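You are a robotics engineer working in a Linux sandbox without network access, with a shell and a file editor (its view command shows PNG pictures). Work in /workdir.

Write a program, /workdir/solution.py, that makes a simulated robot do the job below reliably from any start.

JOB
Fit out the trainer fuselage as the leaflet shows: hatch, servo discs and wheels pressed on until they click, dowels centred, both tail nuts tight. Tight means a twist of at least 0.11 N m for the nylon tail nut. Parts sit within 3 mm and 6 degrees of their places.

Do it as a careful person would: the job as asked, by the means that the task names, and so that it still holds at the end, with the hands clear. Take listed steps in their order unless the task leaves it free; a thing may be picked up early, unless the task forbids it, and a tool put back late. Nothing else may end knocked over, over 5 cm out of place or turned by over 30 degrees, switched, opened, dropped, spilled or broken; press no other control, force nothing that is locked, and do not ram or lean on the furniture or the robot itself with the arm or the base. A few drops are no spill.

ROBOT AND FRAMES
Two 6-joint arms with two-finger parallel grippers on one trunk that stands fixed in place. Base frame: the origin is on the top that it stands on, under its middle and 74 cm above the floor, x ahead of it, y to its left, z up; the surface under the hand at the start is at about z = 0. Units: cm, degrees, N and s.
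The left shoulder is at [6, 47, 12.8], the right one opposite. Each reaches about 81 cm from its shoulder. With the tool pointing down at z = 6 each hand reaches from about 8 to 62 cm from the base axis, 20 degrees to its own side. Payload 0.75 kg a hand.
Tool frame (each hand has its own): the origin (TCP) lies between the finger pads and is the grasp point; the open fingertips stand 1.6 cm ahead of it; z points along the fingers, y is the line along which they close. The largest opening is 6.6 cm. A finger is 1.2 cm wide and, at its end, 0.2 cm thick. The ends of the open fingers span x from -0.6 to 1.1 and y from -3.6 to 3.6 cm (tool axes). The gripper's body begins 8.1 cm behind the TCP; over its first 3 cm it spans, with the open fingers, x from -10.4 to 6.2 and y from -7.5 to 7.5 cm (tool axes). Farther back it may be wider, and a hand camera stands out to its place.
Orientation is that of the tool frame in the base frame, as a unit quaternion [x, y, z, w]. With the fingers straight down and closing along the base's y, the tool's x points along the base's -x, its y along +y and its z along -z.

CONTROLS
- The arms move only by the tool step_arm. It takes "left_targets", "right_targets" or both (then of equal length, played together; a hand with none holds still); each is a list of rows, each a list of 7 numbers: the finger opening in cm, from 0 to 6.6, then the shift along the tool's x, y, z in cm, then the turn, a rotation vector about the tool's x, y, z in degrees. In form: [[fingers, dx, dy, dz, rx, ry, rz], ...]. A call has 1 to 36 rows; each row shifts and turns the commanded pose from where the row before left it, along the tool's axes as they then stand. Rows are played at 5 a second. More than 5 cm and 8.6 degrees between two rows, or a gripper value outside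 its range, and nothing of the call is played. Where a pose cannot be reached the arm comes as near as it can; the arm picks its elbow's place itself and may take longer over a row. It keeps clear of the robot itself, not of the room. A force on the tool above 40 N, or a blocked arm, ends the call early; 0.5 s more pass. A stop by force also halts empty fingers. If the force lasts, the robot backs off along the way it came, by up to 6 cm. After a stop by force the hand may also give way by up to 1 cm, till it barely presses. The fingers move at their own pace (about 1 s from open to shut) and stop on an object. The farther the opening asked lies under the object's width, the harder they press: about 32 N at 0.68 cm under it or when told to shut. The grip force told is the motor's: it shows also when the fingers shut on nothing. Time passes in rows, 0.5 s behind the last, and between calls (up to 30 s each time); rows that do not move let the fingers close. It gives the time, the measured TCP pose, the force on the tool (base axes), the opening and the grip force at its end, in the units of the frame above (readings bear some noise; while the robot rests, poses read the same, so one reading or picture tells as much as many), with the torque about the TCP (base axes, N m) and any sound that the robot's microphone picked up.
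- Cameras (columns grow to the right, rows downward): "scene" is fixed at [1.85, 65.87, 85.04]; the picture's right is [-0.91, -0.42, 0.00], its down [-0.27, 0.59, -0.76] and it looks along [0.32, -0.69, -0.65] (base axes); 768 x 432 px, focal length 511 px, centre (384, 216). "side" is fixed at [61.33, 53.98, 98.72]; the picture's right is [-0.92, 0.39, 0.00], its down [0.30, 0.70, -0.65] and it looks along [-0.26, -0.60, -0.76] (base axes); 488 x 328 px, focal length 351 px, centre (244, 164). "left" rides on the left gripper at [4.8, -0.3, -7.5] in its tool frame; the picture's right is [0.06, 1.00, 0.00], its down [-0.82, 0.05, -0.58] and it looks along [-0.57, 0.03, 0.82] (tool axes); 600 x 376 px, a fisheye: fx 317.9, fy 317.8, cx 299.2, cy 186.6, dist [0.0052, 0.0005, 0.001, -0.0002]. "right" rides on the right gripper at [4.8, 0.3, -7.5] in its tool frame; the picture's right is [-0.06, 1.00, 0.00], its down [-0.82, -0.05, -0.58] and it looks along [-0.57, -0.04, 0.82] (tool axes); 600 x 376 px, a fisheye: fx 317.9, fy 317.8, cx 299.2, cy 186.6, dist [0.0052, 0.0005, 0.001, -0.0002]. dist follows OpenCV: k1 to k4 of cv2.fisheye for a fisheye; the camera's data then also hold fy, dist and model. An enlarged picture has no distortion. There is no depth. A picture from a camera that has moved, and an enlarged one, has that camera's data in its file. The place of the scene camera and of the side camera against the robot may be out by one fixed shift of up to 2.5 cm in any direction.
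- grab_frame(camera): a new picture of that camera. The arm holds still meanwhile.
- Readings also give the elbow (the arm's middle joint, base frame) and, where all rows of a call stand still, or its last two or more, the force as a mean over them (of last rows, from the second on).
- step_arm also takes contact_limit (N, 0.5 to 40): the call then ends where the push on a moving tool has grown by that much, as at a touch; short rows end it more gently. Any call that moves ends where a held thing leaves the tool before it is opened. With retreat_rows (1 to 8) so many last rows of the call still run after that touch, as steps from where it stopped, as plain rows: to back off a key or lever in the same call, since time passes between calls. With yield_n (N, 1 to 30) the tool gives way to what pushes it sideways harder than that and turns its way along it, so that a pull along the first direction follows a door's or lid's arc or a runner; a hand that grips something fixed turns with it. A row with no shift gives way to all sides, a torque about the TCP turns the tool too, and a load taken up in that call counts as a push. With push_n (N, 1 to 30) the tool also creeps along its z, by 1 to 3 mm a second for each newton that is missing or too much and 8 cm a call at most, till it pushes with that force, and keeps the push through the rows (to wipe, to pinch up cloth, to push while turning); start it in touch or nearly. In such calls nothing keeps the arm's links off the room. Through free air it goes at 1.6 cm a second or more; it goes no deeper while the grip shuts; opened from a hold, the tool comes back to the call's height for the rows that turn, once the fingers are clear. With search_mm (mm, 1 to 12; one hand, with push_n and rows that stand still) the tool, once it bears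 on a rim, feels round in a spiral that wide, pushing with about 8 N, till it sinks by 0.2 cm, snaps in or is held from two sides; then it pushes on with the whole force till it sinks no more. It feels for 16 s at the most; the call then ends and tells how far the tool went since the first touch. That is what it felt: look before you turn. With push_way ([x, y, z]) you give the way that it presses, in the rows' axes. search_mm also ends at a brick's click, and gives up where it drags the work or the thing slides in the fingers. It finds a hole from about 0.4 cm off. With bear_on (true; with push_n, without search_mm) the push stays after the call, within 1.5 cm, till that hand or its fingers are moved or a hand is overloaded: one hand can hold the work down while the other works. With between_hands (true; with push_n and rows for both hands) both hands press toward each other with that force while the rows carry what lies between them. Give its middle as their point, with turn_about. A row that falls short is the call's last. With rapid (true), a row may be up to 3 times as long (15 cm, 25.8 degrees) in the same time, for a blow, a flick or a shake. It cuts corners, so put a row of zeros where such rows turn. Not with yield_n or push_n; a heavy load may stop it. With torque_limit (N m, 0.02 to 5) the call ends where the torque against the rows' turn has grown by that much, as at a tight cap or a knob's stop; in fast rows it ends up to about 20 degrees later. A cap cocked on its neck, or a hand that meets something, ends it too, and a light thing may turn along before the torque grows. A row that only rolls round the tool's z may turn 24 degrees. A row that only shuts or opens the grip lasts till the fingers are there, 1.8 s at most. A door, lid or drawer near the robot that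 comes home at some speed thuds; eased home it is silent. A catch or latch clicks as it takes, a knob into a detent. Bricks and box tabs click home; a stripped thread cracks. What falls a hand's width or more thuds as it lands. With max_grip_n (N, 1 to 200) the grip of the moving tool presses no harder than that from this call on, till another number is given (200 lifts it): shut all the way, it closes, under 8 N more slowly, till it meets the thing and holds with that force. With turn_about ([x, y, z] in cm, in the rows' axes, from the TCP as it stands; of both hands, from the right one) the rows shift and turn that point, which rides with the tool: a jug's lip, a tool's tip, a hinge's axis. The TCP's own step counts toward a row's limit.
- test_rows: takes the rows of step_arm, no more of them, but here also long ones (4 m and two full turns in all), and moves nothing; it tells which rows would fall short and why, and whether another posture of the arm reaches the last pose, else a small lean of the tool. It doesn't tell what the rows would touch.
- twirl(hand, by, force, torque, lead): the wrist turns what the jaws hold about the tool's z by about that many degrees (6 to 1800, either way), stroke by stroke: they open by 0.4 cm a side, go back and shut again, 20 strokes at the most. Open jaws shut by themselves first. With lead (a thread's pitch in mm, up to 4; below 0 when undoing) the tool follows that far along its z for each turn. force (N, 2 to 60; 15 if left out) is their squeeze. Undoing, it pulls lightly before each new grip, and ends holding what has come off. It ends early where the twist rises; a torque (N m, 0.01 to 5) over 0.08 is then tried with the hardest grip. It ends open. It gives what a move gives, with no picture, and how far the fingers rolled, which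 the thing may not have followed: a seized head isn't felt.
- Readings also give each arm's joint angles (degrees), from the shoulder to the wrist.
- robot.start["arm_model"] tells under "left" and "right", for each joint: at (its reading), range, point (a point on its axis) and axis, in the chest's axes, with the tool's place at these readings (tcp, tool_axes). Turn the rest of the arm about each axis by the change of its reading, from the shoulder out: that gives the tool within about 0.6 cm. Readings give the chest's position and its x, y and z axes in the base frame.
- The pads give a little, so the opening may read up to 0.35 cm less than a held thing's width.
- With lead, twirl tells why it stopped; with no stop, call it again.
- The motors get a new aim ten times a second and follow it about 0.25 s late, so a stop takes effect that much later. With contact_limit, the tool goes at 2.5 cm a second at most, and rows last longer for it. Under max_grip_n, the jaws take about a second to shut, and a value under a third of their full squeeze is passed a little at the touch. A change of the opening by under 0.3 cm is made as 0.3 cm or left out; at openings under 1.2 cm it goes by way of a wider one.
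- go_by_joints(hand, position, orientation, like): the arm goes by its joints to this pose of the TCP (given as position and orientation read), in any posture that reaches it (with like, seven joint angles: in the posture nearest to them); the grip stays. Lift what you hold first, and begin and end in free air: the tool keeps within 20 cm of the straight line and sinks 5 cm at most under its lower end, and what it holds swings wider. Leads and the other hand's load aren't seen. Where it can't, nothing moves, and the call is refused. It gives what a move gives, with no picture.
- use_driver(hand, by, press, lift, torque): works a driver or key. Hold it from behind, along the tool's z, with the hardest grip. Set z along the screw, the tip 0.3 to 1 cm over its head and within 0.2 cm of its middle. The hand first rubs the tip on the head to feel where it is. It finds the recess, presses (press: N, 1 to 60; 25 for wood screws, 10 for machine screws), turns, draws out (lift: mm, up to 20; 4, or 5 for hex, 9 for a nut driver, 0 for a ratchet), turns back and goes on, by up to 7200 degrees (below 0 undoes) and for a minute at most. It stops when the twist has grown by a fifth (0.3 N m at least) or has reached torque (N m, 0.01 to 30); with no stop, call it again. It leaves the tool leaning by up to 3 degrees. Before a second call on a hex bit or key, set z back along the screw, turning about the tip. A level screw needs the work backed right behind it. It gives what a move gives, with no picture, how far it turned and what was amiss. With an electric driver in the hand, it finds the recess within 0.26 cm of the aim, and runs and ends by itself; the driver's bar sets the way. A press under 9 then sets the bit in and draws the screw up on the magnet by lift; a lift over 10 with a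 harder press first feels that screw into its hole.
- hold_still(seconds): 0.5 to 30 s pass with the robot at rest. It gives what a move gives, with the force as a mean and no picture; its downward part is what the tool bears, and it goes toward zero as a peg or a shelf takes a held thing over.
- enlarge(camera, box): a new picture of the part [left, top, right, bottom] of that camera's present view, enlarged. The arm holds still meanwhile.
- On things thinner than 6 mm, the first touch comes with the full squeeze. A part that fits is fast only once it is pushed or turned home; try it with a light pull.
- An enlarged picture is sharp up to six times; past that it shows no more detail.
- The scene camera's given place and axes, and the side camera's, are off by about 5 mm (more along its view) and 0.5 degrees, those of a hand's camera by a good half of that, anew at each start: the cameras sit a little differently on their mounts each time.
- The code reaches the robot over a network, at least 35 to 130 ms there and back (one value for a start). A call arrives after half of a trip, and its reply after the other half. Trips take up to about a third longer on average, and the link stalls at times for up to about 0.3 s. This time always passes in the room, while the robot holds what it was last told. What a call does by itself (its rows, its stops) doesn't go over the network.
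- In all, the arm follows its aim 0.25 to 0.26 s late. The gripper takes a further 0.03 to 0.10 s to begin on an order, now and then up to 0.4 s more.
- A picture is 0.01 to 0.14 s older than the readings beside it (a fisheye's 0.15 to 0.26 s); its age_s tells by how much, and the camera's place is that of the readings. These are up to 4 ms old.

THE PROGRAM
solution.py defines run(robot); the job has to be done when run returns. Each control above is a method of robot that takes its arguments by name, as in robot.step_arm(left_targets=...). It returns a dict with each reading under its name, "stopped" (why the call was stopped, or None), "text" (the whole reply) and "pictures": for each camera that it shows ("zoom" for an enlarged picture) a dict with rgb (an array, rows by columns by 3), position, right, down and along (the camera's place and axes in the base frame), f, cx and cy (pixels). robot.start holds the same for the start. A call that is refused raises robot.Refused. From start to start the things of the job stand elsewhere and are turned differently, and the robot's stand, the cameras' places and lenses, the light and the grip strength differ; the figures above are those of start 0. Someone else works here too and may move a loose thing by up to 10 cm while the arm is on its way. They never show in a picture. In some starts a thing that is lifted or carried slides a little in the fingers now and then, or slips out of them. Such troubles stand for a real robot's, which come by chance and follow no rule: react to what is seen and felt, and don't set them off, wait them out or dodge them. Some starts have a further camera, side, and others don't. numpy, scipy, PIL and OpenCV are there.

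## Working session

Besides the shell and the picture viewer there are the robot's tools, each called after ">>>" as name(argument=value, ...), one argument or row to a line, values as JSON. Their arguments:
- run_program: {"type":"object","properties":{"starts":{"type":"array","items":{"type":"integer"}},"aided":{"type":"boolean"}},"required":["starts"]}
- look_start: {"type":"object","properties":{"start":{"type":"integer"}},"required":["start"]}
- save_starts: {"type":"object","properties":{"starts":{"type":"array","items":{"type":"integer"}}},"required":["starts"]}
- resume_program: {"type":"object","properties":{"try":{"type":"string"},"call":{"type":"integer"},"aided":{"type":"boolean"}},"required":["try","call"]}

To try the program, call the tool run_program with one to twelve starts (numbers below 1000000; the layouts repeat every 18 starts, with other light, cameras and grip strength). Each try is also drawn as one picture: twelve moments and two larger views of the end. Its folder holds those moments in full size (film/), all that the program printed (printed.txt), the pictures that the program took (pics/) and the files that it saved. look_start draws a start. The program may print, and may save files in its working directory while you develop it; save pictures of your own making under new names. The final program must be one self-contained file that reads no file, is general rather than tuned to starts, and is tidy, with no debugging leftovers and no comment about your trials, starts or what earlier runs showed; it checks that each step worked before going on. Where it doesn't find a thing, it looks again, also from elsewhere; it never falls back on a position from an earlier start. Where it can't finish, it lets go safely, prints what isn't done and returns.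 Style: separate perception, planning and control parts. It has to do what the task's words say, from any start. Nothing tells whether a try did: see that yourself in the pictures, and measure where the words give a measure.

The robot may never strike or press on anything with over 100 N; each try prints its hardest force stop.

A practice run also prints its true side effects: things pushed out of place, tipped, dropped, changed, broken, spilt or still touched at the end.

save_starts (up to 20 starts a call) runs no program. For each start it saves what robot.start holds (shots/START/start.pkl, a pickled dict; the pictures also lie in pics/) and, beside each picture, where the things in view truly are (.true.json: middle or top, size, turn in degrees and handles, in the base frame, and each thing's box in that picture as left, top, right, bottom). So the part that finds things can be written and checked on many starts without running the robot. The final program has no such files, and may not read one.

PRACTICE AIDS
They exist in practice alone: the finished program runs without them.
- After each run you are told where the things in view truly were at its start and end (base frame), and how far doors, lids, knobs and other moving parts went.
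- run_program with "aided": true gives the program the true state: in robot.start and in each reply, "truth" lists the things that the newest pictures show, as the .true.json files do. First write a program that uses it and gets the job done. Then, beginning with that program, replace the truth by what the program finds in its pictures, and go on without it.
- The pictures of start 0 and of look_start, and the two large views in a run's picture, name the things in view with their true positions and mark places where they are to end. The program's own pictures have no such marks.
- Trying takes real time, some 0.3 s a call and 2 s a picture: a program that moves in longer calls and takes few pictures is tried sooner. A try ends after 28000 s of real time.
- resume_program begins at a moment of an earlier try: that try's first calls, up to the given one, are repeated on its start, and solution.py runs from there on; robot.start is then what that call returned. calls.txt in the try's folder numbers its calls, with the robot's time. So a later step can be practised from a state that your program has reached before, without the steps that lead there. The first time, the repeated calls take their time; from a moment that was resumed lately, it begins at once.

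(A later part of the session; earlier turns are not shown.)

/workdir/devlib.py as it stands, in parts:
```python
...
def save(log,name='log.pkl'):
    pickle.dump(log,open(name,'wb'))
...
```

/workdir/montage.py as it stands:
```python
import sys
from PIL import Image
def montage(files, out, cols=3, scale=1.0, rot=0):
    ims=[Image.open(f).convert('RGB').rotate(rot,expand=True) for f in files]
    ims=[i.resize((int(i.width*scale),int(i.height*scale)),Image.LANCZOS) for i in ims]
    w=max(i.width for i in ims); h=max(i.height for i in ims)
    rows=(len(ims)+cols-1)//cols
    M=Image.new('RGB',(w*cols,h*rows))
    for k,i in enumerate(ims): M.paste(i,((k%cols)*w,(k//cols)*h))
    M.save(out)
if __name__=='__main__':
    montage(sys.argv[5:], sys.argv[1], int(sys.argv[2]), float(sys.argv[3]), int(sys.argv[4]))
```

```bash
cd /workdir; ls runs/006_start0/pics/*zoom.png | tr '\n' ' '; python3 montage.py v/a.png 3 1 180 runs/006_start0/pics/0{18,36,45,48,51,59}_zoom.png
```

```text
runs/006_start0/pics/003_zoom.png runs/006_start0/pics/006_zoom.png runs/006_start0/pics/010_zoom.png runs/006_start0/pics/013_zoom.png runs/006_start0/pics/016_zoom.png runs/006_start0/pics/019_zoom.png runs/006_start0/pics/023_zoom.png runs/006_start0/pics/026_zoom.png runs/006_start0/pics/029_zoom.png runs/006_start0/pics/033_zoom.png runs/006_start0/pics/036_zoom.png runs/006_start0/pics/040_zoom.png runs/006_start0/pics/043_zoom.png runs/006_start0/pics/046_zoom.png runs/006_start0/pics/050_zoom.png runs/006_start0/pics/053_zoom.png runs/006_start0/pics/056_zoom.png runs/006_start0/pics/063_zoom.png runs/006_start0/pics/066_zoom.png runs/006_start0/pics/069_zoom.png Traceback (most recent call last):
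  File "/workdir/montage.py", line 12, in <module>
    montage(sys.argv[5:], sys.argv[1], int(sys.argv[2]), float(sys.argv[3]), int(sys.argv[4]))
    ~~~~~~~^^^^^^^^^^^^^^^^^^^^^^^^^^^^^^^^^^^^^^^^^^^^^^^^^^^^^^^^^^^^^^^^^^^^^^^^^^^^^^^^^^^
  File "/workdir/montage.py", line 4, in montage
    ims=[Image.open(f).convert('RGB').rotate(rot,expand=True) for f in files]
         ~~~~~~~~~~^^^
    fp = builtins.open(filename, "rb")
FileNotFoundError: [Errno 2] No such file or directory: 'runs/006_start0/pics/018_zoom.png'
```

View /workdir/v/a.png

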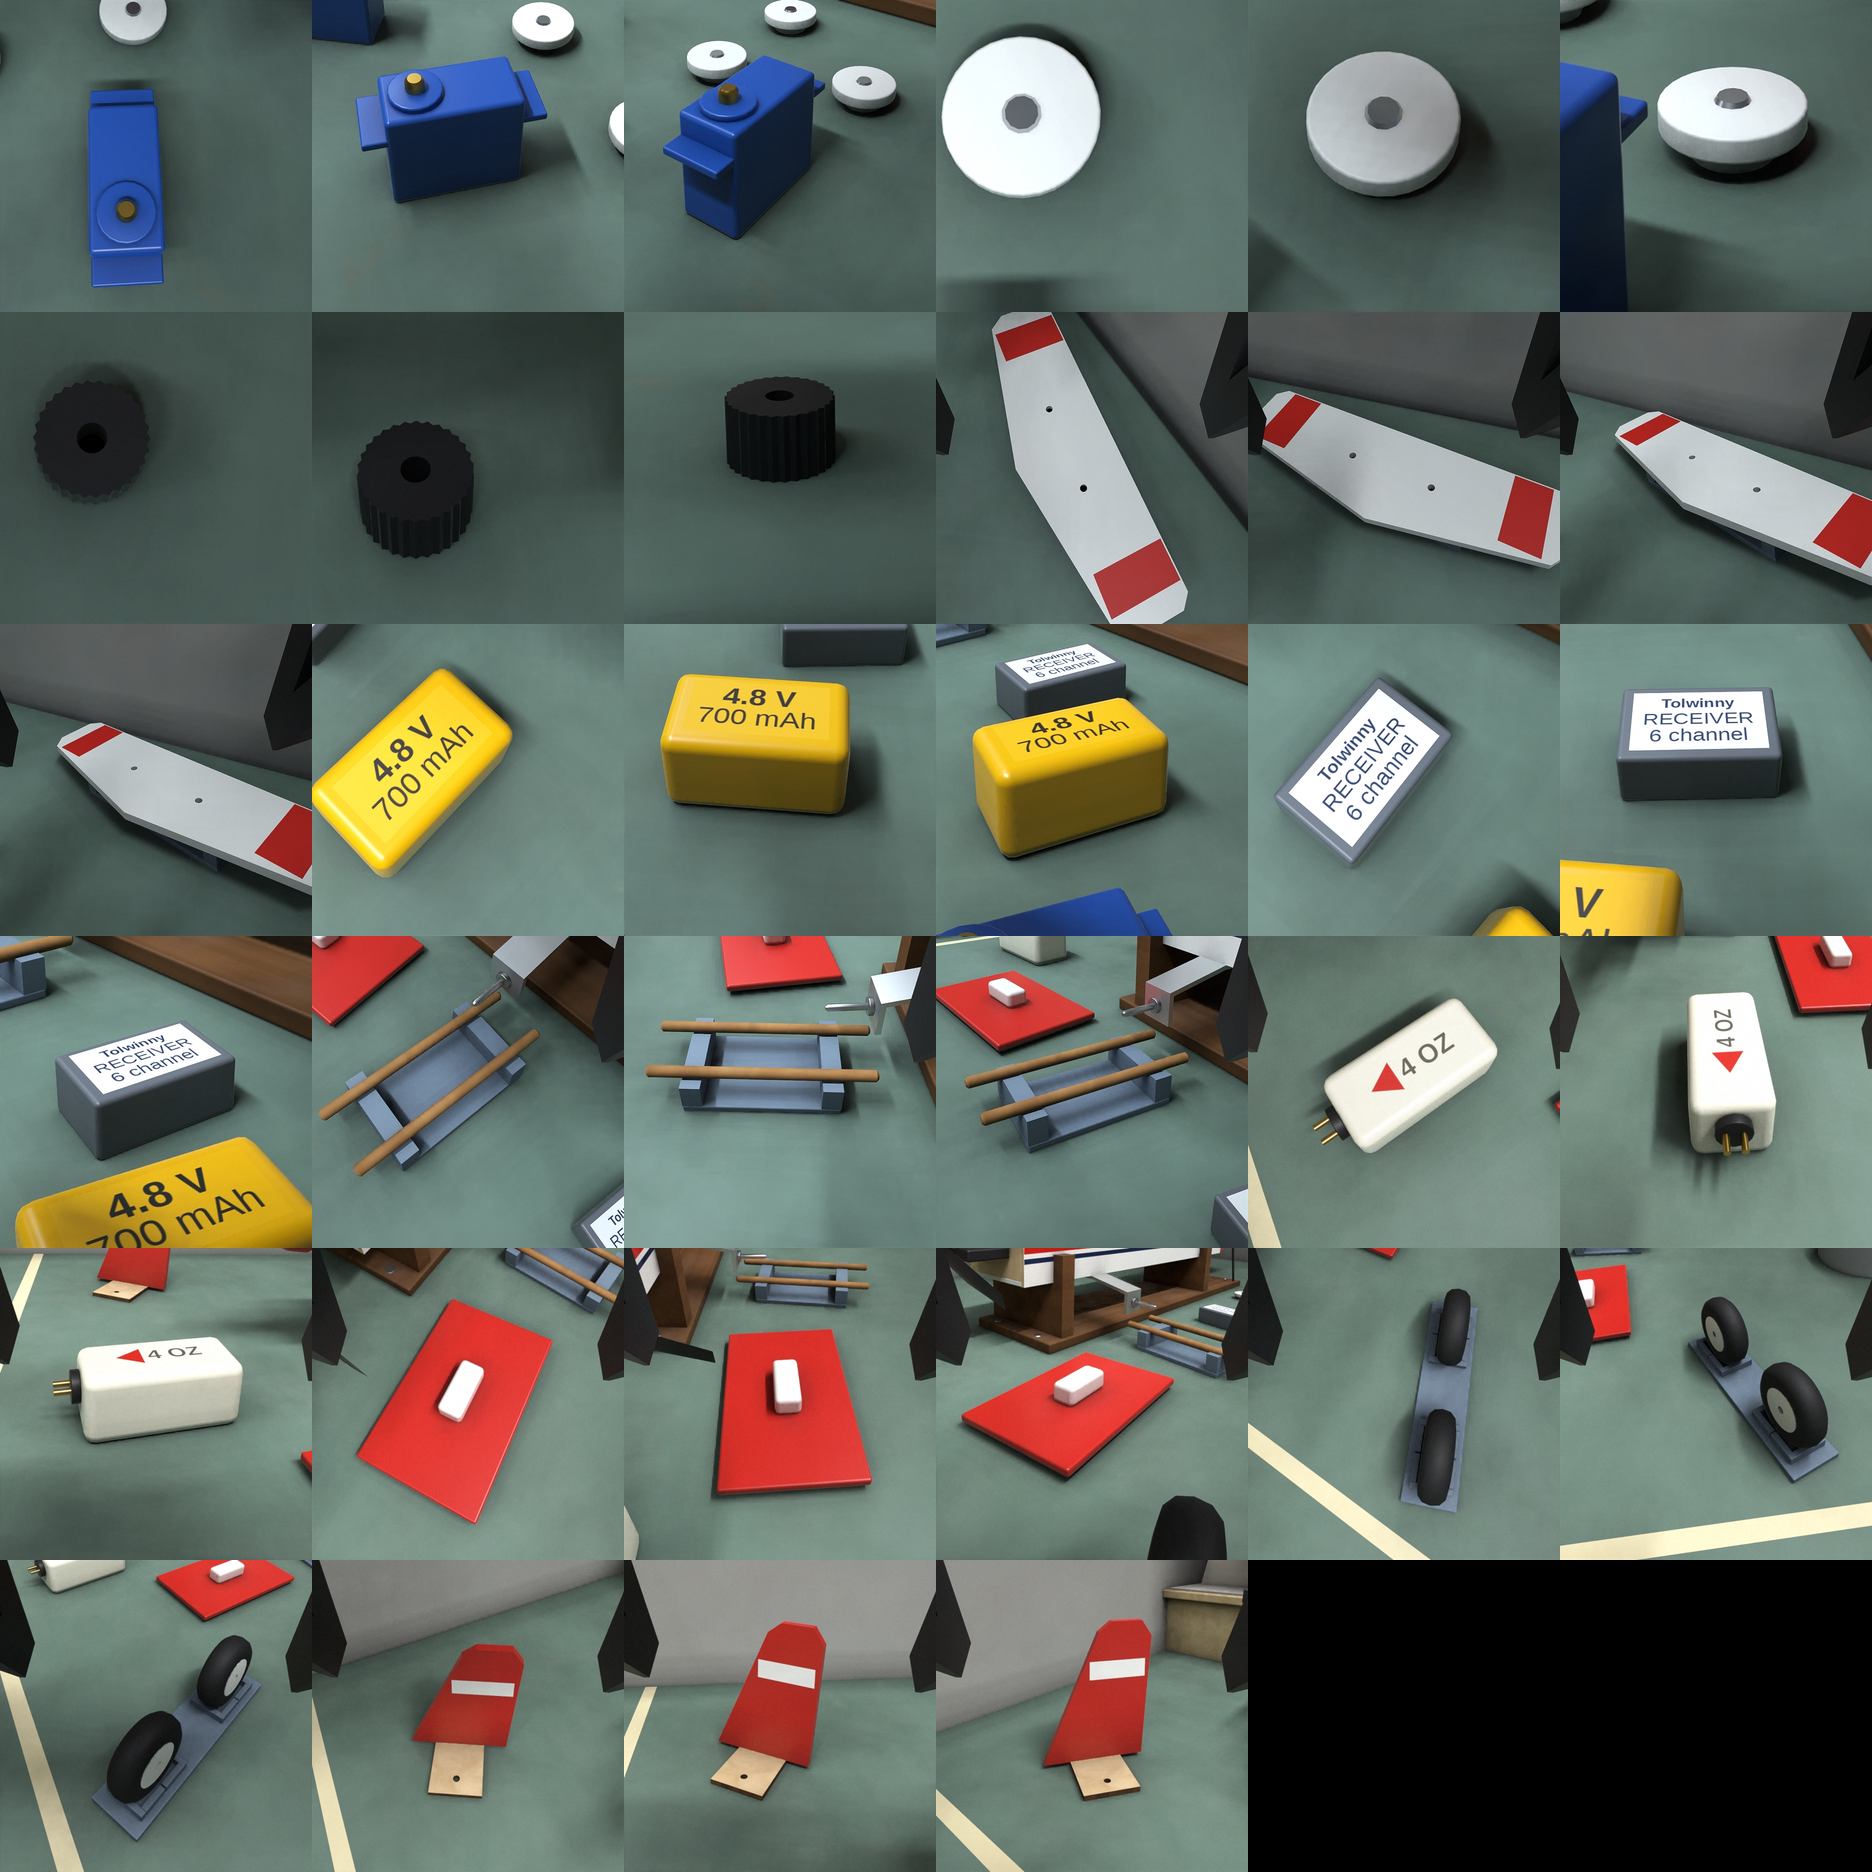

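```bash
cd /workdir; sed -i 's/^def montage(files, out, cols=3, scale=1.0, rot=0):/def montage(files, out, cols=3, scale=1.0, rot=0):\n    import os\n    if os.path.exists(out): os.remove(out)/' montage.py
mkdir -p src; cat > src/10_geometry.py <<'E'
import copy
import itertools

import cv2
import numpy as np
from scipy import ndimage
from scipy.spatial import ConvexHull
from scipy.spatial.transform import Rotation

# ======================================================================================================
# GEOMETRY  (centimetres and degrees; a pose is a 4 x 4 matrix)
# ======================================================================================================
UP = np.array([0.0, 0.0, 1.0])


def pose(position=(0, 0, 0), turn=None):
    matrix = np.eye(4)
    matrix[:3, 3] = position
    if turn is not None:
        matrix[:3, :3] = turn
    return matrix


def shift(x=0.0, y=0.0, z=0.0):
    return pose((x, y, z))


def spin(axis, degrees):
    """A turn about "x", "y", "z" or a unit vector."""
    axis = np.eye(3)["xyz".index(axis)] if isinstance(axis, str) else np.asarray(axis, float)
    return pose(turn=turn_matrix(axis * np.radians(degrees)))


def turn_matrix(vector):
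    return cv2.Rodrigues(np.asarray(vector, float))[0]


def turn_vector(matrix):
    return Rotation.from_matrix(matrix[:3, :3]).as_rotvec()


def inverse(matrix):
    return pose(-matrix[:3, :3].T @ matrix[:3, 3], matrix[:3, :3].T)


def apply(matrix, points):
    return np.asarray(points, float) @ matrix[:3, :3].T + matrix[:3, 3]


def unit(vector):
    vector = np.asarray(vector, float)
    return vector / np.maximum(np.linalg.norm(vector, axis=-1, keepdims=True), 1e-12)


def angle_between(first, second):
    return np.degrees(np.linalg.norm(turn_vector(inverse(first) @ second)))


def heading(matrix):
    return np.degrees(np.arctan2(matrix[1, 0], matrix[0, 0]))


def lean(matrix):
    return np.degrees(np.arccos(np.clip(matrix[2, 2], -1, 1)))


def wrap(degrees, period=360.0):
    return (degrees + period / 2) % period - period / 2


def blend(first, second, share):
    turn = first[:3, :3] @ turn_matrix(share * turn_vector(inverse(first) @ second))
    return pose(first[:3, 3] + share * (second[:3, 3] - first[:3, 3]), turn)


def twist_pose(twist):
    """The small motion [shift, turn in radians] as a pose."""
    return pose(twist[:3], turn_matrix(twist[3:]))


def pose_twist(matrix):
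    return np.r_[matrix[:3, 3], turn_vector(matrix)]


def adjoint(matrix):
    """Carries a twist from a frame into the frame in which that one has this pose."""
    turn, (x, y, z) = matrix[:3, :3], matrix[:3, 3]
    result = np.kron(np.eye(2), turn)
    result[:3, 3:] = np.array([[0, -z, y], [z, 0, -x], [-y, x, 0]]) @ turn
    return result


def doubt(shifts, turns, frame=None):
    """Covariance of a twist with these deviations (cm, degrees) along and about the axes of a frame."""
    spread = np.r_[np.broadcast_to(shifts, 3), np.radians(np.broadcast_to(turns, 3))]
    root = np.diag(spread) if frame is None else adjoint(frame) * spread
    return root @ root.T


def carried(covariance, frame):
    return adjoint(frame) @ covariance @ adjoint(frame).T

E
cat > src/20_solids.py <<'E'

# ======================================================================================================
# SHAPES: everything is a union of convex solids
# ======================================================================================================
COLOURS = {
    "mat": (88, 112, 102), "red": (190, 32, 28), "white": (215, 217, 215), "ply": (196, 174, 126),
    "brown": (84, 52, 32), "black": (24, 24, 26), "foam": (46, 46, 56), "navy": (24, 28, 66),
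    "blue": (30, 70, 165), "yellow": (240, 185, 16), "slate": (92, 98, 112), "rack": (100, 120, 146),
    "cream": (218, 216, 198), "beech": (160, 110, 62), "brass": (170, 130, 50), "lining": (176, 174, 168),
    "grey": (120, 122, 126), "steel": (150, 152, 156), "hole": (70, 70, 70),
}
COLOUR_NAMES = list(COLOURS)
LOG_COLOURS = np.log(np.array(list(COLOURS.values())) + 20.0)
CHANGEABLE = np.array([name in ("steel", "hole") for name in COLOUR_NAMES])


class Solid:
    """The convex hull of points. `faces` gives other colours by outward direction; a solid that is not `traced`
    hides what lies behind it but its own outline is not looked for."""

    def __init__(self, points, colour, faces=(), traced=True):
        self.points = np.asarray(points, float)
        self.colour, self.faces, self.traced = colour, faces, traced
        self.planes = None

    def prepare(self):
        if self.planes is not None:
            return self
        hull = ConvexHull(self.points)
        _, first, face = np.unique(np.round(hull.equations, 5) + 0.0, axis=0, return_index=True, return_inverse=True)
        self.planes, face = hull.equations[first], face.ravel()
        facet, corner = np.nonzero(face[:, None] < face[hull.neighbors])
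        self.ends = np.c_[hull.simplices[facet, (corner + 1) % 3], hull.simplices[facet, (corner + 2) % 3]]
        self.sides = np.c_[face[facet], face[hull.neighbors[facet, corner]]]
        normals = self.planes[:, :3]
        self.sharp = np.sum(normals[self.sides[:, 0]] * normals[self.sides[:, 1]], axis=1) < 0.6
        self.paint = np.full(len(normals), COLOUR_NAMES.index(self.colour))
        for direction, colour in self.faces:
            self.paint[normals @ direction > 0.9] = COLOUR_NAMES.index(colour)
        self.centre = (self.points.min(0) + self.points.max(0)) / 2
        self.radius = np.linalg.norm(self.points - self.centre, axis=1).max()
        return self

    def moved(self, matrix, traced=None):
        other = copy.copy(self.prepare())
        other.points, other.centre = apply(matrix, self.points), apply(matrix, self.centre)
        normals = self.planes[:, :3] @ matrix[:3, :3].T
        other.planes = np.c_[normals, self.planes[:, 3] - normals @ matrix[:3, 3]]
        other.traced = self.traced if traced is None else self.traced and traced
        return other


def placed(solids, matrix, traced=None):
    return [solid.moved(matrix, traced) for solid in solids]


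def span(size):
    return (-size / 2, size / 2) if np.isscalar(size) else size


def box(x, y, z, colour, rounding=0.0, **more):
    """Each extent is a pair of bounds, or a width about zero."""
    low, high = np.sort([span(x), span(y), span(z)], axis=1).T
    signs = np.array(list(itertools.product((-1, 1), repeat=3)))
    corners = np.where(signs < 0, low + rounding, high - rounding)
    if rounding:
        octant = unit([p for p in itertools.product(range(5), repeat=3) if sum(p) == 4])
        corners = (corners[:, None] + rounding * signs[:, None] * octant).reshape(-1, 3)
    return Solid(corners, colour, **more)


def prism(outline, axis, bounds, colour, **more):
    return Solid([np.insert(np.array(p, float), "xyz".index(axis), b) for b in span(bounds) for p in outline], colour, **more)


def turned(profile, axis, centre, colour, sides=24, **more):
    """A turned solid from (radius, place along the axis) pairs; `centre` holds the two other coordinates."""
    angles = np.arange(sides) * 2 * np.pi / sides
    ring = np.c_[np.cos(angles), np.sin(angles)]
    points = [np.insert(ring * radius + centre, "xyz".index(axis), at, axis=1) for radius, at in profile]
    return Solid(np.vstack(points), colour, **more)


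def rod(radius, axis, centre, bounds, colour, **more):
    return turned([(radius, at) for at in span(bounds)], axis, centre, colour, **more)


def cast(solids, rays):
    """Depth, colour index and normal of what rays from the origin meet first."""
    depth, paint, normal = np.full(len(rays), np.inf), np.zeros(len(rays), int), np.zeros((len(rays), 3))
    directions = unit(rays)
    for solid in solids:
        reach = solid.centre @ solid.centre - solid.radius ** 2
        near = np.nonzero(directions @ solid.centre > np.sqrt(reach))[0] if reach > 0 else np.arange(len(rays))
        if not len(near):
            continue
        slope = rays[near] @ solid.planes[:, :3].T
        slope[slope == 0] = 1e-12
        crossing = -solid.planes[:, 3] / slope
        entries = np.where(slope < 0, crossing, -np.inf)
        face = entries.argmax(1)
        entry = entries[np.arange(len(near)), face]
        hit = (entry < np.where(slope > 0, crossing, np.inf).min(1)) & (entry > 0) & (entry < depth[near])
        depth[near[hit]], paint[near[hit]] = entry[hit], solid.paint[face[hit]]
        normal[near[hit]] = solid.planes[face[hit], :3]
    return depth, paint, normal

E
cat > src/40_fit.py <<'E'

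# ======================================================================================================
# PERCEPTION: fitting the outline of a shape to pictures
# ======================================================================================================
class Picture:
    """A distortion-free picture with its lens data and the camera's pose as it is read."""

    def __init__(self, data):
        self.rgb, self.f, self.centre = data["rgb"], float(data["f"]), np.array([data["cx"], data["cy"]]) - 0.5
        self.size = np.array(self.rgb.shape[1::-1])
        axes = Rotation.from_matrix(np.array([data["right"], data["down"], data["along"]]).T).as_matrix()
        self.camera = pose(data["position"], axes)
        self.levels = {}

    def project(self, points):
        return points[..., :2] / np.maximum(points[..., 2:], 1e-3) * self.f + self.centre

    def rays(self, pixels):
        return np.concatenate([(pixels - self.centre) / self.f, np.ones(pixels.shape[:-1] + (1,))], axis=-1)

    def contains(self, pixels, margin=0):
        return np.all((pixels >= margin) & (pixels <= self.size - 1 - margin), axis=-1)

    def read(self, pixels, blur):
        """Colours at these pixels (rows x columns x 2) of the picture blurred by that much."""
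        if blur not in self.levels:
            self.levels[blur] = cv2.GaussianBlur(self.rgb.astype(np.float32), (0, 0), blur)
        return cv2.remap(self.levels[blur], pixels.astype(np.float32), None, cv2.INTER_LINEAR, borderMode=cv2.BORDER_REPLICATE)


def tone(log_colours):
    """Log colours as brightness and two hue values, the hue weighted as the more dependable."""
    return log_colours @ np.array([[0.33, 0.9, 0.5], [0.34, -0.9, 0.5], [0.33, 0.0, -1.0]], np.float32)


class Outline:
    """Points on the visible edges of solids (given in the camera's frame), with the change of colour due at each."""

    def __init__(self, picture, solids, count, scale=1.0):
        ends, source = [np.zeros((0, 2, 3))], [np.zeros((0, 3), int)]
        for index, solid in enumerate(solids):
            if solid.traced:
                facing = (solid.planes[:, 3] > 0)[solid.sides]
                pairs = solid.ends[(facing[:, 0] != facing[:, 1]) | (solid.sharp & facing[:, 0])]
                ends.append(solid.points[pairs])
                source.append(np.c_[np.full(len(pairs), index), pairs])
        ends, source = np.concatenate(ends), np.concatenate(source)
        low, high = self.clipped(picture, ends)
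        along = ends[:, 1] - ends[:, 0]
        first, last = ends[:, 0] + low[:, None] * along, ends[:, 0] + high[:, None] * along
        chord = picture.project(last) - picture.project(first)
        length = np.linalg.norm(chord, axis=1) * (high > low)
        total = np.r_[0, np.cumsum(length)]
        marks = np.arange(1.0, total[-1], max(2.5 * scale, total[-1] / (3 * count)))
        edge = np.searchsorted(total, marks) - 1
        share = (marks - total[edge]) / length[edge]
        share = share * first[edge, 2] / (share * first[edge, 2] + (1 - share) * last[edge, 2])
        share = low[edge] + share * (high - low)[edge]
        points = ends[edge, 0] + share[:, None] * along[edge]
        pixels, normals = picture.project(points), unit(chord[edge] @ [[0, 1], [-1, 0]])
        rays = picture.rays(np.concatenate([pixels, pixels + 1.2 * scale * normals, pixels - 1.2 * scale * normals]))
        depth, paint, face = (np.array(np.split(a, 3)) for a in cast(solids, rays))
        depth = np.minimum(depth, 1e3)
        gap = np.abs(np.sum(face[1] * (rays[2 * len(points):] * depth[2][:, None] - points), axis=1))
        crease = (np.sum(face[1] * face[2], axis=1) < 0.7) | (gap > 0.3)
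        visible = (depth[0] > points[:, 2] - 0.04) & (depth[1:].min(0) > points[:, 2] - 0.5)
        keep = visible & ((paint[1] != paint[2]) | crease)
        change = tone(LOG_COLOURS[paint[1]] - LOG_COLOURS[paint[2]]) * [0.6, 1, 1]
        contrast = np.linalg.norm(change, axis=1)
        self.known = ((contrast > 0.12) & ~CHANGEABLE[paint[1]] & ~CHANGEABLE[paint[2]])[keep]
        self.weight = np.where(self.known, np.clip(0.5 + contrast[keep], 0, 1), 0.45)
        self.change, self.source, self.share = unit(change)[keep], source[edge][keep], share[keep]
        self.picture, self.points, self.pixels, self.normals = picture, points[keep], pixels[keep], normals[keep]

    @staticmethod
    def clipped(picture, ends):
        """The stretch of each edge that lies in the picture."""
        (left, top, _), (right, bottom, _) = picture.rays(np.array([[3.0, 3.0], picture.size - 4.0]))
        inside = ends @ np.array([[1, 0, -left], [-1, 0, right], [0, 1, -top], [0, -1, bottom]]).T
        slope = inside[:, 1] - inside[:, 0]
        slope[slope == 0] = 1e-12
        crossing = -inside[:, 0] / slope
        return np.where(slope > 0, crossing, 0).max(1).clip(0, 1), np.where(slope < 0, crossing, 1).min(1).clip(0, 1)

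    def gradient(self):
        """Pixels that each point moves across its edge, per centimetre along the camera's axes."""
        flat = self.normals * self.picture.f / self.points[:, 2:]
        return np.c_[flat, -np.sum(flat * self.points[:, :2], axis=1) / self.points[:, 2]]

    def jacobian(self):
        gradient = self.gradient()
        return np.c_[gradient, np.cross(self.points, gradient)]

    def response(self, reach, scale):
        """How much the picture looks like the due edge at whole steps of `scale` pixels to either side."""
        steps = np.arange(-reach - 1, reach + 2) * scale
        pixels = self.pixels[:, None] + steps[:, None] * self.normals[:, None]
        tangent = (self.normals @ [[0, 1], [-1, 0]])[:, None] * scale
        colours = sum(self.picture.read(pixels + side * tangent, 0.7 * scale) for side in (-1, 0, 1)) / 3
        rise = tone((colours[:, 2:] - colours[:, :-2]) / (colours[:, 1:-1].mean(2, keepdims=True) + 20))
        plain = tone(colours[:, 2:] - colours[:, :-2])
        signed = np.einsum("ijk,ik->ij", rise, self.change)
        size = np.linalg.norm(rise, axis=2)
        strength = np.where(self.known[:, None], np.maximum(signed, 0.12 * size), size)
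        sharpness = np.linalg.norm(plain, axis=2)
        return strength / (strength + 0.07) * self.picture.contains(pixels[:, 1:-1], 1), sharpness


class Evidence:
    """The edges found across an outline's points: for each point, the best few offsets and their scores."""

    def __init__(self, outline, reach, scale):
        score, sharpness = outline.response(reach, scale)
        middle, before, after = sharpness[:, 1:-1], sharpness[:, :-2], sharpness[:, 2:]
        peaks = np.where((middle >= before) & (middle > after), score[:, 1:-1], 0)
        peaks = np.clip((peaks - 0.15) / 0.7, 0, 1)
        order = np.argsort(-peaks, axis=1)[:, :8]
        take = lambda values: np.take_along_axis(values, order, 1)
        vertex = 0.5 * (take(before) - take(after)) / np.minimum(take(before + after - 2 * middle), -1e-6)
        self.offsets = (order + 1 - reach + vertex.clip(-0.5, 0.5)) * scale
        self.scores = take(peaks)

    def match(self, predicted, width):
        """For each point the edge that goes best with the predicted offset, and how well."""
        merit = self.scores * np.exp(-0.5 * ((self.offsets - predicted[:, None]) / width[:, None]) ** 2)
        best, rows = merit.argmax(1), np.arange(len(merit))
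        return self.offsets[rows, best], merit[rows, best]


class Fit:
    """A pose in the camera's frame, its covariance, and the share of the outline that the pictures bear out."""

    def __init__(self, found, covariance, quality=0.0, count=0):
        self.pose, self.covariance, self.quality, self.count = found, covariance, quality, count

    def spread(self, point):
        """Deviation of the place of a point of the shape, in centimetres."""
        return np.sqrt(np.trace(carried(self.covariance, shift(*-apply(self.pose, point)))[:3, :3]))


def search(design, evidence, weight, scale):
    """Promising starts, in units of the prior's deviations, from a grid over its most telling directions."""
    _, sizes, axes = np.linalg.svd(design, full_matrices=False)
    sizes = sizes / np.sqrt(len(design))
    step = 1.5 * scale
    while np.prod(2 * np.floor(2.8 * sizes / step) + 1) > 6000:
        step *= 1.15
    ticks = [np.arange(-n, n + 1) * step / max(size, 1e-9) for size in sizes for n in [int(2.8 * size / step)]]
    grid = np.array(list(itertools.product(*ticks))) @ axes
    grid = grid[np.sum(grid ** 2, axis=1) < 13]
    some = np.arange(0, len(design), 1 + len(design) // 300)
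    reach = int(np.abs(evidence.offsets).max() / scale) + 3
    offsets = np.arange(-reach, reach + 1) * scale
    field = (evidence.scores[some, :, None] * np.exp(-0.5 * ((evidence.offsets[some, :, None] - offsets) / step) ** 2)).max(1)
    cells = np.rint(grid @ design[some].T / scale).astype(int).clip(-reach, reach) + reach
    merit = field[np.arange(len(some)), cells] @ weight[some] / weight[some].sum() - 0.003 * np.sum(grid ** 2, axis=1)
    starts = []
    for index in np.argsort(-merit)[:200]:
        if len(starts) < 6 and all(np.sqrt(np.mean((design @ (grid[index] - s)) ** 2)) > 2 * step for s in starts):
            starts.append(grid[index])
    return starts, step


def settle(design, evidence, weight, start, prior_offset, widths, noise):
    """Robust least squares from a start; gives the step, its information matrix and each point's merit."""
    step = start
    for width in widths:
        offsets, merit = evidence.match(design @ step, width * np.ones(len(design)))
        share = weight * merit / noise ** 2
        information = design.T @ (design * share[:, None]) + np.eye(len(step))
        step = np.linalg.solve(information, design.T @ (share * offsets) - prior_offset)
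    return step, information, evidence.match(design @ step, widths[-1] * np.ones(len(design)))[1]


def fit(pictures, solids, guess, covariance, others=(), count=450):
    """Fits solids to pictures taken from one place. `guess` is their pose in the camera's frame, `covariance` that of
    a twist in that frame, and `others` are solids in that frame which may hide them or lie behind them."""
    values, vectors = np.linalg.eigh(covariance)
    root = vectors * np.sqrt(np.maximum(values, 1e-14))
    others = placed(others, np.eye(4), traced=False)
    found, state, left, result = guess, np.zeros(6), np.eye(6), Fit(guess, covariance)
    calm = 0
    for _ in range(9):
        scene = placed(solids, found) + others
        outlines = [o for o in (Outline(p, scene, count) for p in pictures) if len(o.points)]
        if sum(len(o.points) for o in outlines) < 15:
            return Fit(guess, covariance)
        design = np.vstack([o.jacobian() for o in outlines]) @ root
        motion = np.sqrt(np.mean(np.sum((design @ left) ** 2, axis=1)))
        scale = 1 if motion < 6 else 2 if motion < 20 else 3 if motion < 40 else 5
        reach = int(np.clip(3.2 * motion / scale + 4, 5, 60))
        parts = [Evidence(o, reach, scale) for o in outlines]
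        evidence, weight = parts[0], np.concatenate([o.weight for o in outlines])
        evidence.offsets, evidence.scores = np.vstack([e.offsets for e in parts]), np.vstack([e.scores for e in parts])
        noise = 0.35 * scale * np.sqrt(max(1.0, len(design) / 40))
        starts, width = search(design @ left, evidence, weight, scale) if motion > 2 else ([np.zeros(6)], 1.5)
        widths = np.geomspace(1.3 * width, 0.9 * scale, 7)
        trials = [settle(design, evidence, weight, left @ start, state, widths, noise) for start in starts]
        step, information, merit = max(trials, key=lambda t: t[2] @ weight / weight.sum() - 0.004 * np.sum((state + t[0]) ** 2))
        state = state + step
        found = twist_pose(root @ step) @ found
        moved = np.sqrt(np.mean((design @ step) ** 2))
        result = Fit(found, root @ np.linalg.inv(information) @ root.T, merit @ weight / weight.sum(), len(design))
        result.surprise = np.linalg.norm(state)
        calm = calm + 1 if scale == 1 and moved < 1.0 else 0
        if calm >= 2 or (calm and moved < 0.25):
            break
        left = left * min(0.6, max(0.3 * moved, 0.7 * scale) / max(motion, 1e-6))
    return result

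E
python3 montage.py v/a.png 3 0.9 180 runs/006_start0/pics/0{19,40,50,53,56,66}_zoom.png
```

```text
(no output)
```

View /workdir/v/a.png

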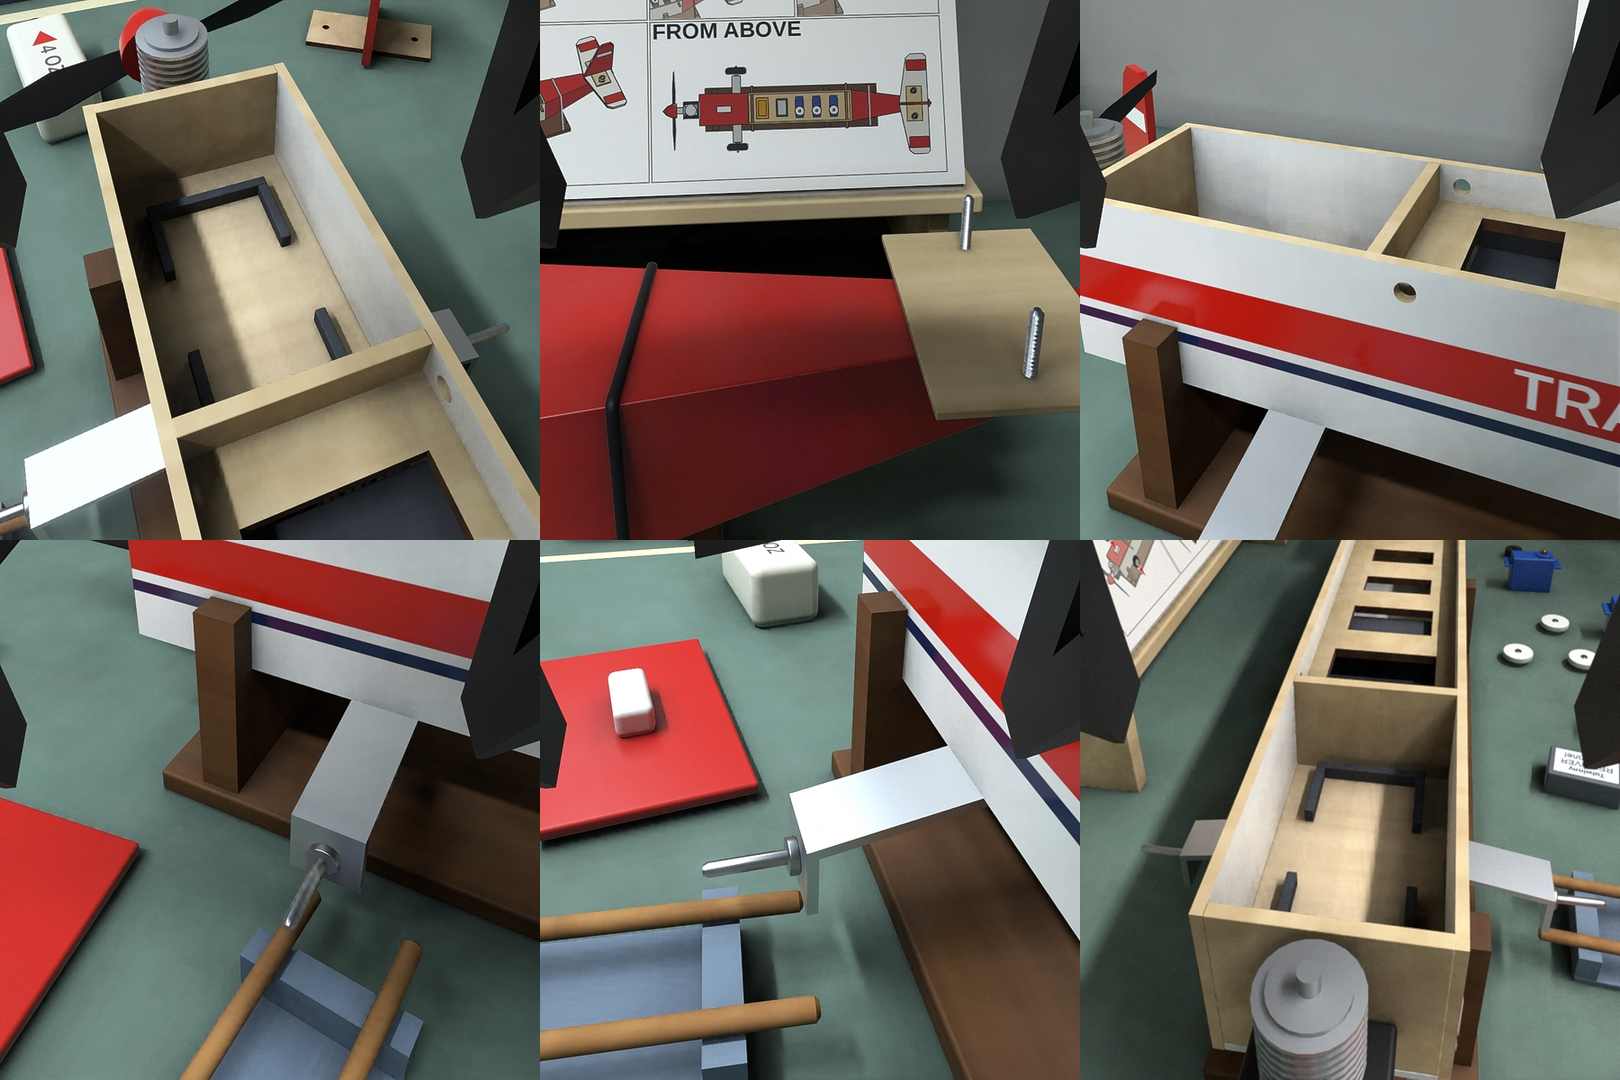

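```bash
cd /workdir; cat > dev/common.py <<'E'
import sys,glob,pickle,time
from PIL import Image
for f in ['10_geometry','20_solids','40_fit']: exec(open(f'/workdir/src/{f}.py').read())
np.set_printoptions(precision=2,suppress=True,linewidth=220)
def draw(pic,solids,others=(),col=(255,0,255),img=None,count=900):
    img=pic.rgb.copy() if img is None else img
    o=Outline(pic,list(solids)+placed(others,np.eye(4),False),count)
    for p,k in zip(o.pixels,o.known):
        x,y=np.rint(p).astype(int); img[y,x]=col if k else (0,255,255)
    return img
def sheet(ims,out,cols=3,scale=1,rot=True):
    import os
    if os.path.exists(out): os.remove(out)
    ims=[np.ascontiguousarray(i[::-1,::-1]) if rot else i for i in ims]
    h=max(i.shape[0] for i in ims); w=max(i.shape[1] for i in ims); rows=(len(ims)+cols-1)//cols
    M=np.zeros((rows*h,cols*w,3),np.uint8)
    for k,i in enumerate(ims): M[k//cols*h:k//cols*h+i.shape[0],k%cols*w:k%cols*w+i.shape[1]]=i
    if scale!=1: M=cv2.resize(M,None,fx=scale,fy=scale,interpolation=cv2.INTER_AREA)
    Image.fromarray(M).save(out)
class NS(dict):
    __getattr__=dict.__getitem__
def bundle(build,P,sig,pics,poses,widths,pose_doubt=(1,3),others=None,prior_poses=None,verbose=True):
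    "poses: camera<-model for each picture (list of lists of pictures allowed)"
    P=NS(P); P0=dict(P); names=[n for n in P if sig.get(n,sig['*'])>0]; sg=np.array([sig.get(n,sig['*']) for n in names]); poses=list(poses)
    for width in widths:
        sol=build(P); base=[s.points for s in sol]; off=np.r_[0,np.cumsum([len(b) for b in base])]; B=np.vstack(base)
        D=np.array([(np.vstack([s.points for s in build(NS({**P,n:P[n]+1e-4}))])-B)/1e-4 for n in names])
        A=[];E=[];W=[]
        for k,(pl,T) in enumerate(zip(pics,poses)):
            pl=pl if isinstance(pl,list) else [pl]; Js=[];es=[];ws=[]
            for pic in pl:
                o=Outline(pic,placed(sol,T)+(placed(others[k],np.eye(4),False) if others else []),1500)
                if len(o.points)<5: continue
                d=D[:,off[o.source[:,0]]+o.source[:,1]]*(1-o.share)[:,None]+D[:,off[o.source[:,0]]+o.source[:,2]]*o.share[:,None]
                Jp=np.einsum('nij,ij->in',d,o.gradient()@T[:3,:3]); sc=1 if width<4 else 2
                Js.append(np.c_[Jp,o.jacobian()]); es.append(Evidence(o,int(3*width/sc+3),sc)); ws.append(o.weight)
            ev=es[0]; ev.offsets,ev.scores=np.vstack([e.offsets for e in es]),np.vstack([e.scores for e in es])
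            A.append(np.vstack(Js)); E.append(ev); W.append(np.concatenate(ws))
        n=len(names); N=n+6*len(pics); x=np.zeros(N)
        for it in range(6):
            H=np.zeros((N,N)); g=np.zeros(N); H[:n,:n]=np.diag(1/sg**2); g[:n]=np.array([P0[m]-P[m] for m in names])/sg**2; q=[]
            for k in range(len(pics)):
                ix=np.r_[np.arange(n),n+6*k+np.arange(6)]
                offs,mer=E[k].match(A[k]@x[ix],np.full(len(A[k]),width)); w=W[k]*mer/(width**2+1)
                H[np.ix_(ix,ix)]+=A[k].T@(A[k]*w[:,None]); g[ix]+=A[k].T@(w*offs)
                if prior_poses:
                    I=np.linalg.inv(prior_poses[k][1]); H[np.ix_(ix[n:],ix[n:])]+=I; g[ix[n:]]+=I@pose_twist(prior_poses[k][0]@inverse(poses[k]))
                else: H[ix[n:],ix[n:]]+=1/np.diag(doubt(*pose_doubt))
                q.append(mer@W[k]/W[k].sum())
            x=np.linalg.solve(H,g)
        for m,d in zip(names,x): P[m]+=d
        poses=[twist_pose(x[n+6*k:n+6*k+6])@T for k,T in enumerate(poses)]
    sd=np.sqrt(np.diag(np.linalg.inv(H)))
    if verbose:
        print('quality',np.array(q)); print(', '.join(f'{m}={P[m]:.3f}'+(f'(±{s:.2f})' if s>0.02 else '') for m,s in zip(names,sd)))
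    return P,poses
E
cat > dev/fus.py <<'E'
exec(open('/workdir/dev/common.py').read())
def build(p):
    S=[]; H=p.H; w=p.w; wi=p.wi
    for s in(1,-1):
        S.append(box((-p.L,0),(s*wi,s*w),(p.zb,H),'ply',faces=[((0,s,0),'white'),((0,-s,0),'lining')]))
        S.append(box((-p.L+p.sm,-p.sm),(s*w,s*(w+.004)),(p.r0,p.r1),'red'))
        S.append(box((-p.L+p.sm,-p.sm),(s*w,s*(w+.004)),(p.n0,p.n1),'navy'))
        for x in(p.hx0,p.hx1): S.append(rod(p.hr,'y',(x,p.hz),(s*(wi-.004),s*(w+.004)),'hole'))
        S.append(box((-p.L,-p.b1),(s*p.pw,s*wi),(p.t0,p.t1),'ply'))
        S.append(box((-p.L,-p.pr),(s*p.rw,s*p.pw),(p.t0,p.t1),'ply'))
        S.append(box((-p.L,-p.rr),(s*p.sw,s*p.rw),(p.t0,p.t1),'ply'))
        for a,b in((p.g0,p.g2),(p.g3,p.g5)): S.append(box((-a,-b),(s*p.gi,s*p.go),(p.fz,p.gz),'black'))
        S.append(turned([(p.sr,p.pz1),(p.sr,p.sz-.15),(p.sr*.55,p.sz)],'z',(-p.sx,s*p.sy),'steel',sides=12))
        S.append(prism([(s*p.l0,p.lz0),(s*p.l1,p.lz1),(s*p.l1,p.lz1-.3),(s*p.l0,p.lz0-.3)],'x',(-p.ax-p.lw,-p.ax+p.lw),'steel'))
        S.append(box((-p.ax-p.lw,-p.ax+p.lw),(s*(p.l1-p.lt),s*p.l1),(p.lz2,p.lz1),'steel'))
        S.append(rod(p.cr,'y',(-p.ax,p.az),(s*p.l1,s*p.cy),'steel',sides=16))
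        S.append(turned([(p.ar,s*p.cy),(p.ar,s*(p.ay-.2)),(p.ar*.5,s*p.ay)],'y',(-p.ax,p.az),'steel',sides=12))
        for a,b in((p.c0,p.c1),(p.c2,p.c3)): S.append(box((-a,-b),(s*p.ci,s*p.co),(p.bz1,p.cz),'brown'))
    for a,b in((p.c0,p.c1),(p.c2,p.c3)): S.append(box((-a,-b),2*p.ci,(p.bz1,p.zb),'brown'))
    for a,b in((0,p.fw),(p.b0,p.b1),(p.L-p.rw2,p.L)): S.append(box((-a,-b),2*wi,(p.zb,H),'ply'))
    for a,b,hw in((p.b1,p.pf,p.pw),(p.pr,p.rf,p.rw),(p.rr,p.s0,p.sw),(p.s0+p.sl,p.s0+p.sp,p.sw),(p.s0+p.sp+p.sl,p.s0+2*p.sp,p.sw),(p.s0+2*p.sp+p.sl,p.L,p.sw)):
        S.append(box((-a,-b),2*hw,(p.t0,p.t1),'ply'))
    S.append(box((-p.b1,-p.rr-1),2*wi,(p.t0-1.5,p.t0-1),'foam',traced=False))
    S.append(box((-p.b1,-p.L),2*wi,(p.zb,p.zb+.3),'foam',traced=False))
    S.append(box((-p.b0,0),2*wi,(p.zb,p.fz),'ply'))
    for a,b in((p.g0,p.g1),(p.g4,p.g5)): S.append(box((-a,-b),2*p.gi,(p.fz,p.gz),'black'))
    S.append(Solid([(-p.L,s*w,z) for s in(1,-1) for z in(p.zb,H)]+[(-p.tx,s*p.tw,z) for s in(1,-1) for z in(p.tz0,p.tz1)],'red'))
    S.append(box((-p.px0,-p.px1),2*p.py,(p.pz0,p.pz1),'ply'))
    S.append(box((-p.bx0,-p.bx1),2*p.by,(p.bz0,p.bz1),'brown'))
    S.append(rod(p.er,'z',(p.ex,0),(10,p.ez),'steel',traced=False))
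    return S
P=dict(H=13.5,w=4,wi=3.6,L=39.1,zb=6.7,sm=0.1,r0=9.2,r1=11.2,n0=8.2,n1=8.7,hx0=-13.6,hx1=-37.6,hr=.35,hz=12.7,b0=12.4,b1=12.8,fw=.4,rw2=.4,pw=2.65,rw=2.3,sw=2.05,pf=14.65,pr=17.65,rf=19.6,rr=22.5,s0=24.6,sl=2.05,sp=4.4,t0=11.3,t1=11.9,
 g0=1.8,g1=2.2,g2=4.9,g3=8.8,g4=11.6,g5=12,gi=2.1,go=2.5,fz=8.2,gz=9,sr=.2,sz=15.9,sx=55.6,sy=3.35,pz0=13.5,pz1=13.8,px0=52.55,px1=58.6,py=4.5,l0=3.5,l1=8.4,lz0=6.7,lz1=5.65,lz2=3.55,lw=1,lt=.3,ax=9.6,az=4.7,cr=.4,cy=8.7,ar=.2,ay=10.7,
 c0=4.7,c1=6.0,c2=32.5,c3=34,ci=4.05,co=5.1,cz=9,bz0=0,bz1=1,bx0=1.8,bx1=43,by=5.5,tx=59.5,tw=.9,tz0=11.5,tz1=13.5,er=1.4,ex=2.2,ez=14.4)
if __name__=='__main__':
    L=[l for l in pickle.load(open('runs/006_start0/log.pkl','rb')) if l['kind']=='pic' and l['box']]
    pics=[Picture(l['pic']) for l in L]
    poses=[inverse(pose(o+[0,0,13.5],Rotation.from_matrix(R.T).as_matrix())) for o,R in pickle.load(open('dev/poses6.pkl','rb'))]
    sig={'*':.3,'H':0,'w':0,'er':0,'ex':0,'ez':0,'l0':0}
    t=time.time()
    P,poses=bundle(build,P,sig,pics,poses,[8,8,6,5,4,3,2,1.5,1,1]); print(time.time()-t)
    pickle.dump((dict(P),poses),open('dev/fus.pkl','wb'))
    sheet([draw(pics[k],placed(build(P),poses[k])) for k in[0,5,12,14,15,18]],'v/a.png')
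E
python3 dev/fus.py
```

```text
quality [0.89 0.84 0.82 0.8  0.81 0.83 0.84 0.86 0.86 0.87 0.88 0.84 0.82 0.87 0.84 0.77 0.8  0.74 0.76 0.76]
wi=3.586, L=38.850, zb=6.530, sm=0.036, r0=9.244, r1=11.130, n0=8.404, n1=8.844, hx0=-13.342, hx1=-37.459, hr=0.351, hz=12.612, b0=11.953, b1=12.444, fw=0.491, rw2=0.497, pw=2.634, rw=2.284, sw=2.039, pf=14.395, pr=17.469, rf=19.478, rr=22.353, s0=24.360, sl=2.082, sp=4.386, t0=11.907, t1=11.912, g0=2.082, g1=2.476, g2=5.211, g3=8.423, g4=11.166, g5=11.160, gi=2.097, go=2.628, fz=8.737, gz=9.381, sr=0.159, sz=15.953(±0.03), sx=55.268(±0.02), sy=3.348, pz0=13.568(±0.03), pz1=13.582(±0.03), px0=52.180, px1=58.272(±0.02), py=4.574, l1=8.472, lz0=6.625, lz1=5.665, lz2=3.557, lw=1.101, lt=0.305, ax=9.456, az=4.523, cr=0.493, cy=8.748, ar=0.190, ay=10.956, c0=4.734, c1=4.733, c2=31.631, c3=33.132, ci=4.008, co=5.176, cz=9.010, bz0=0.694, bz1=0.695, bx0=1.483, bx1=43.322(±0.03), by=5.490, tx=59.202(±0.03), tw=0.897, tz0=11.245(±0.04), tz1=13.341(±0.03)
15.75476598739624
```

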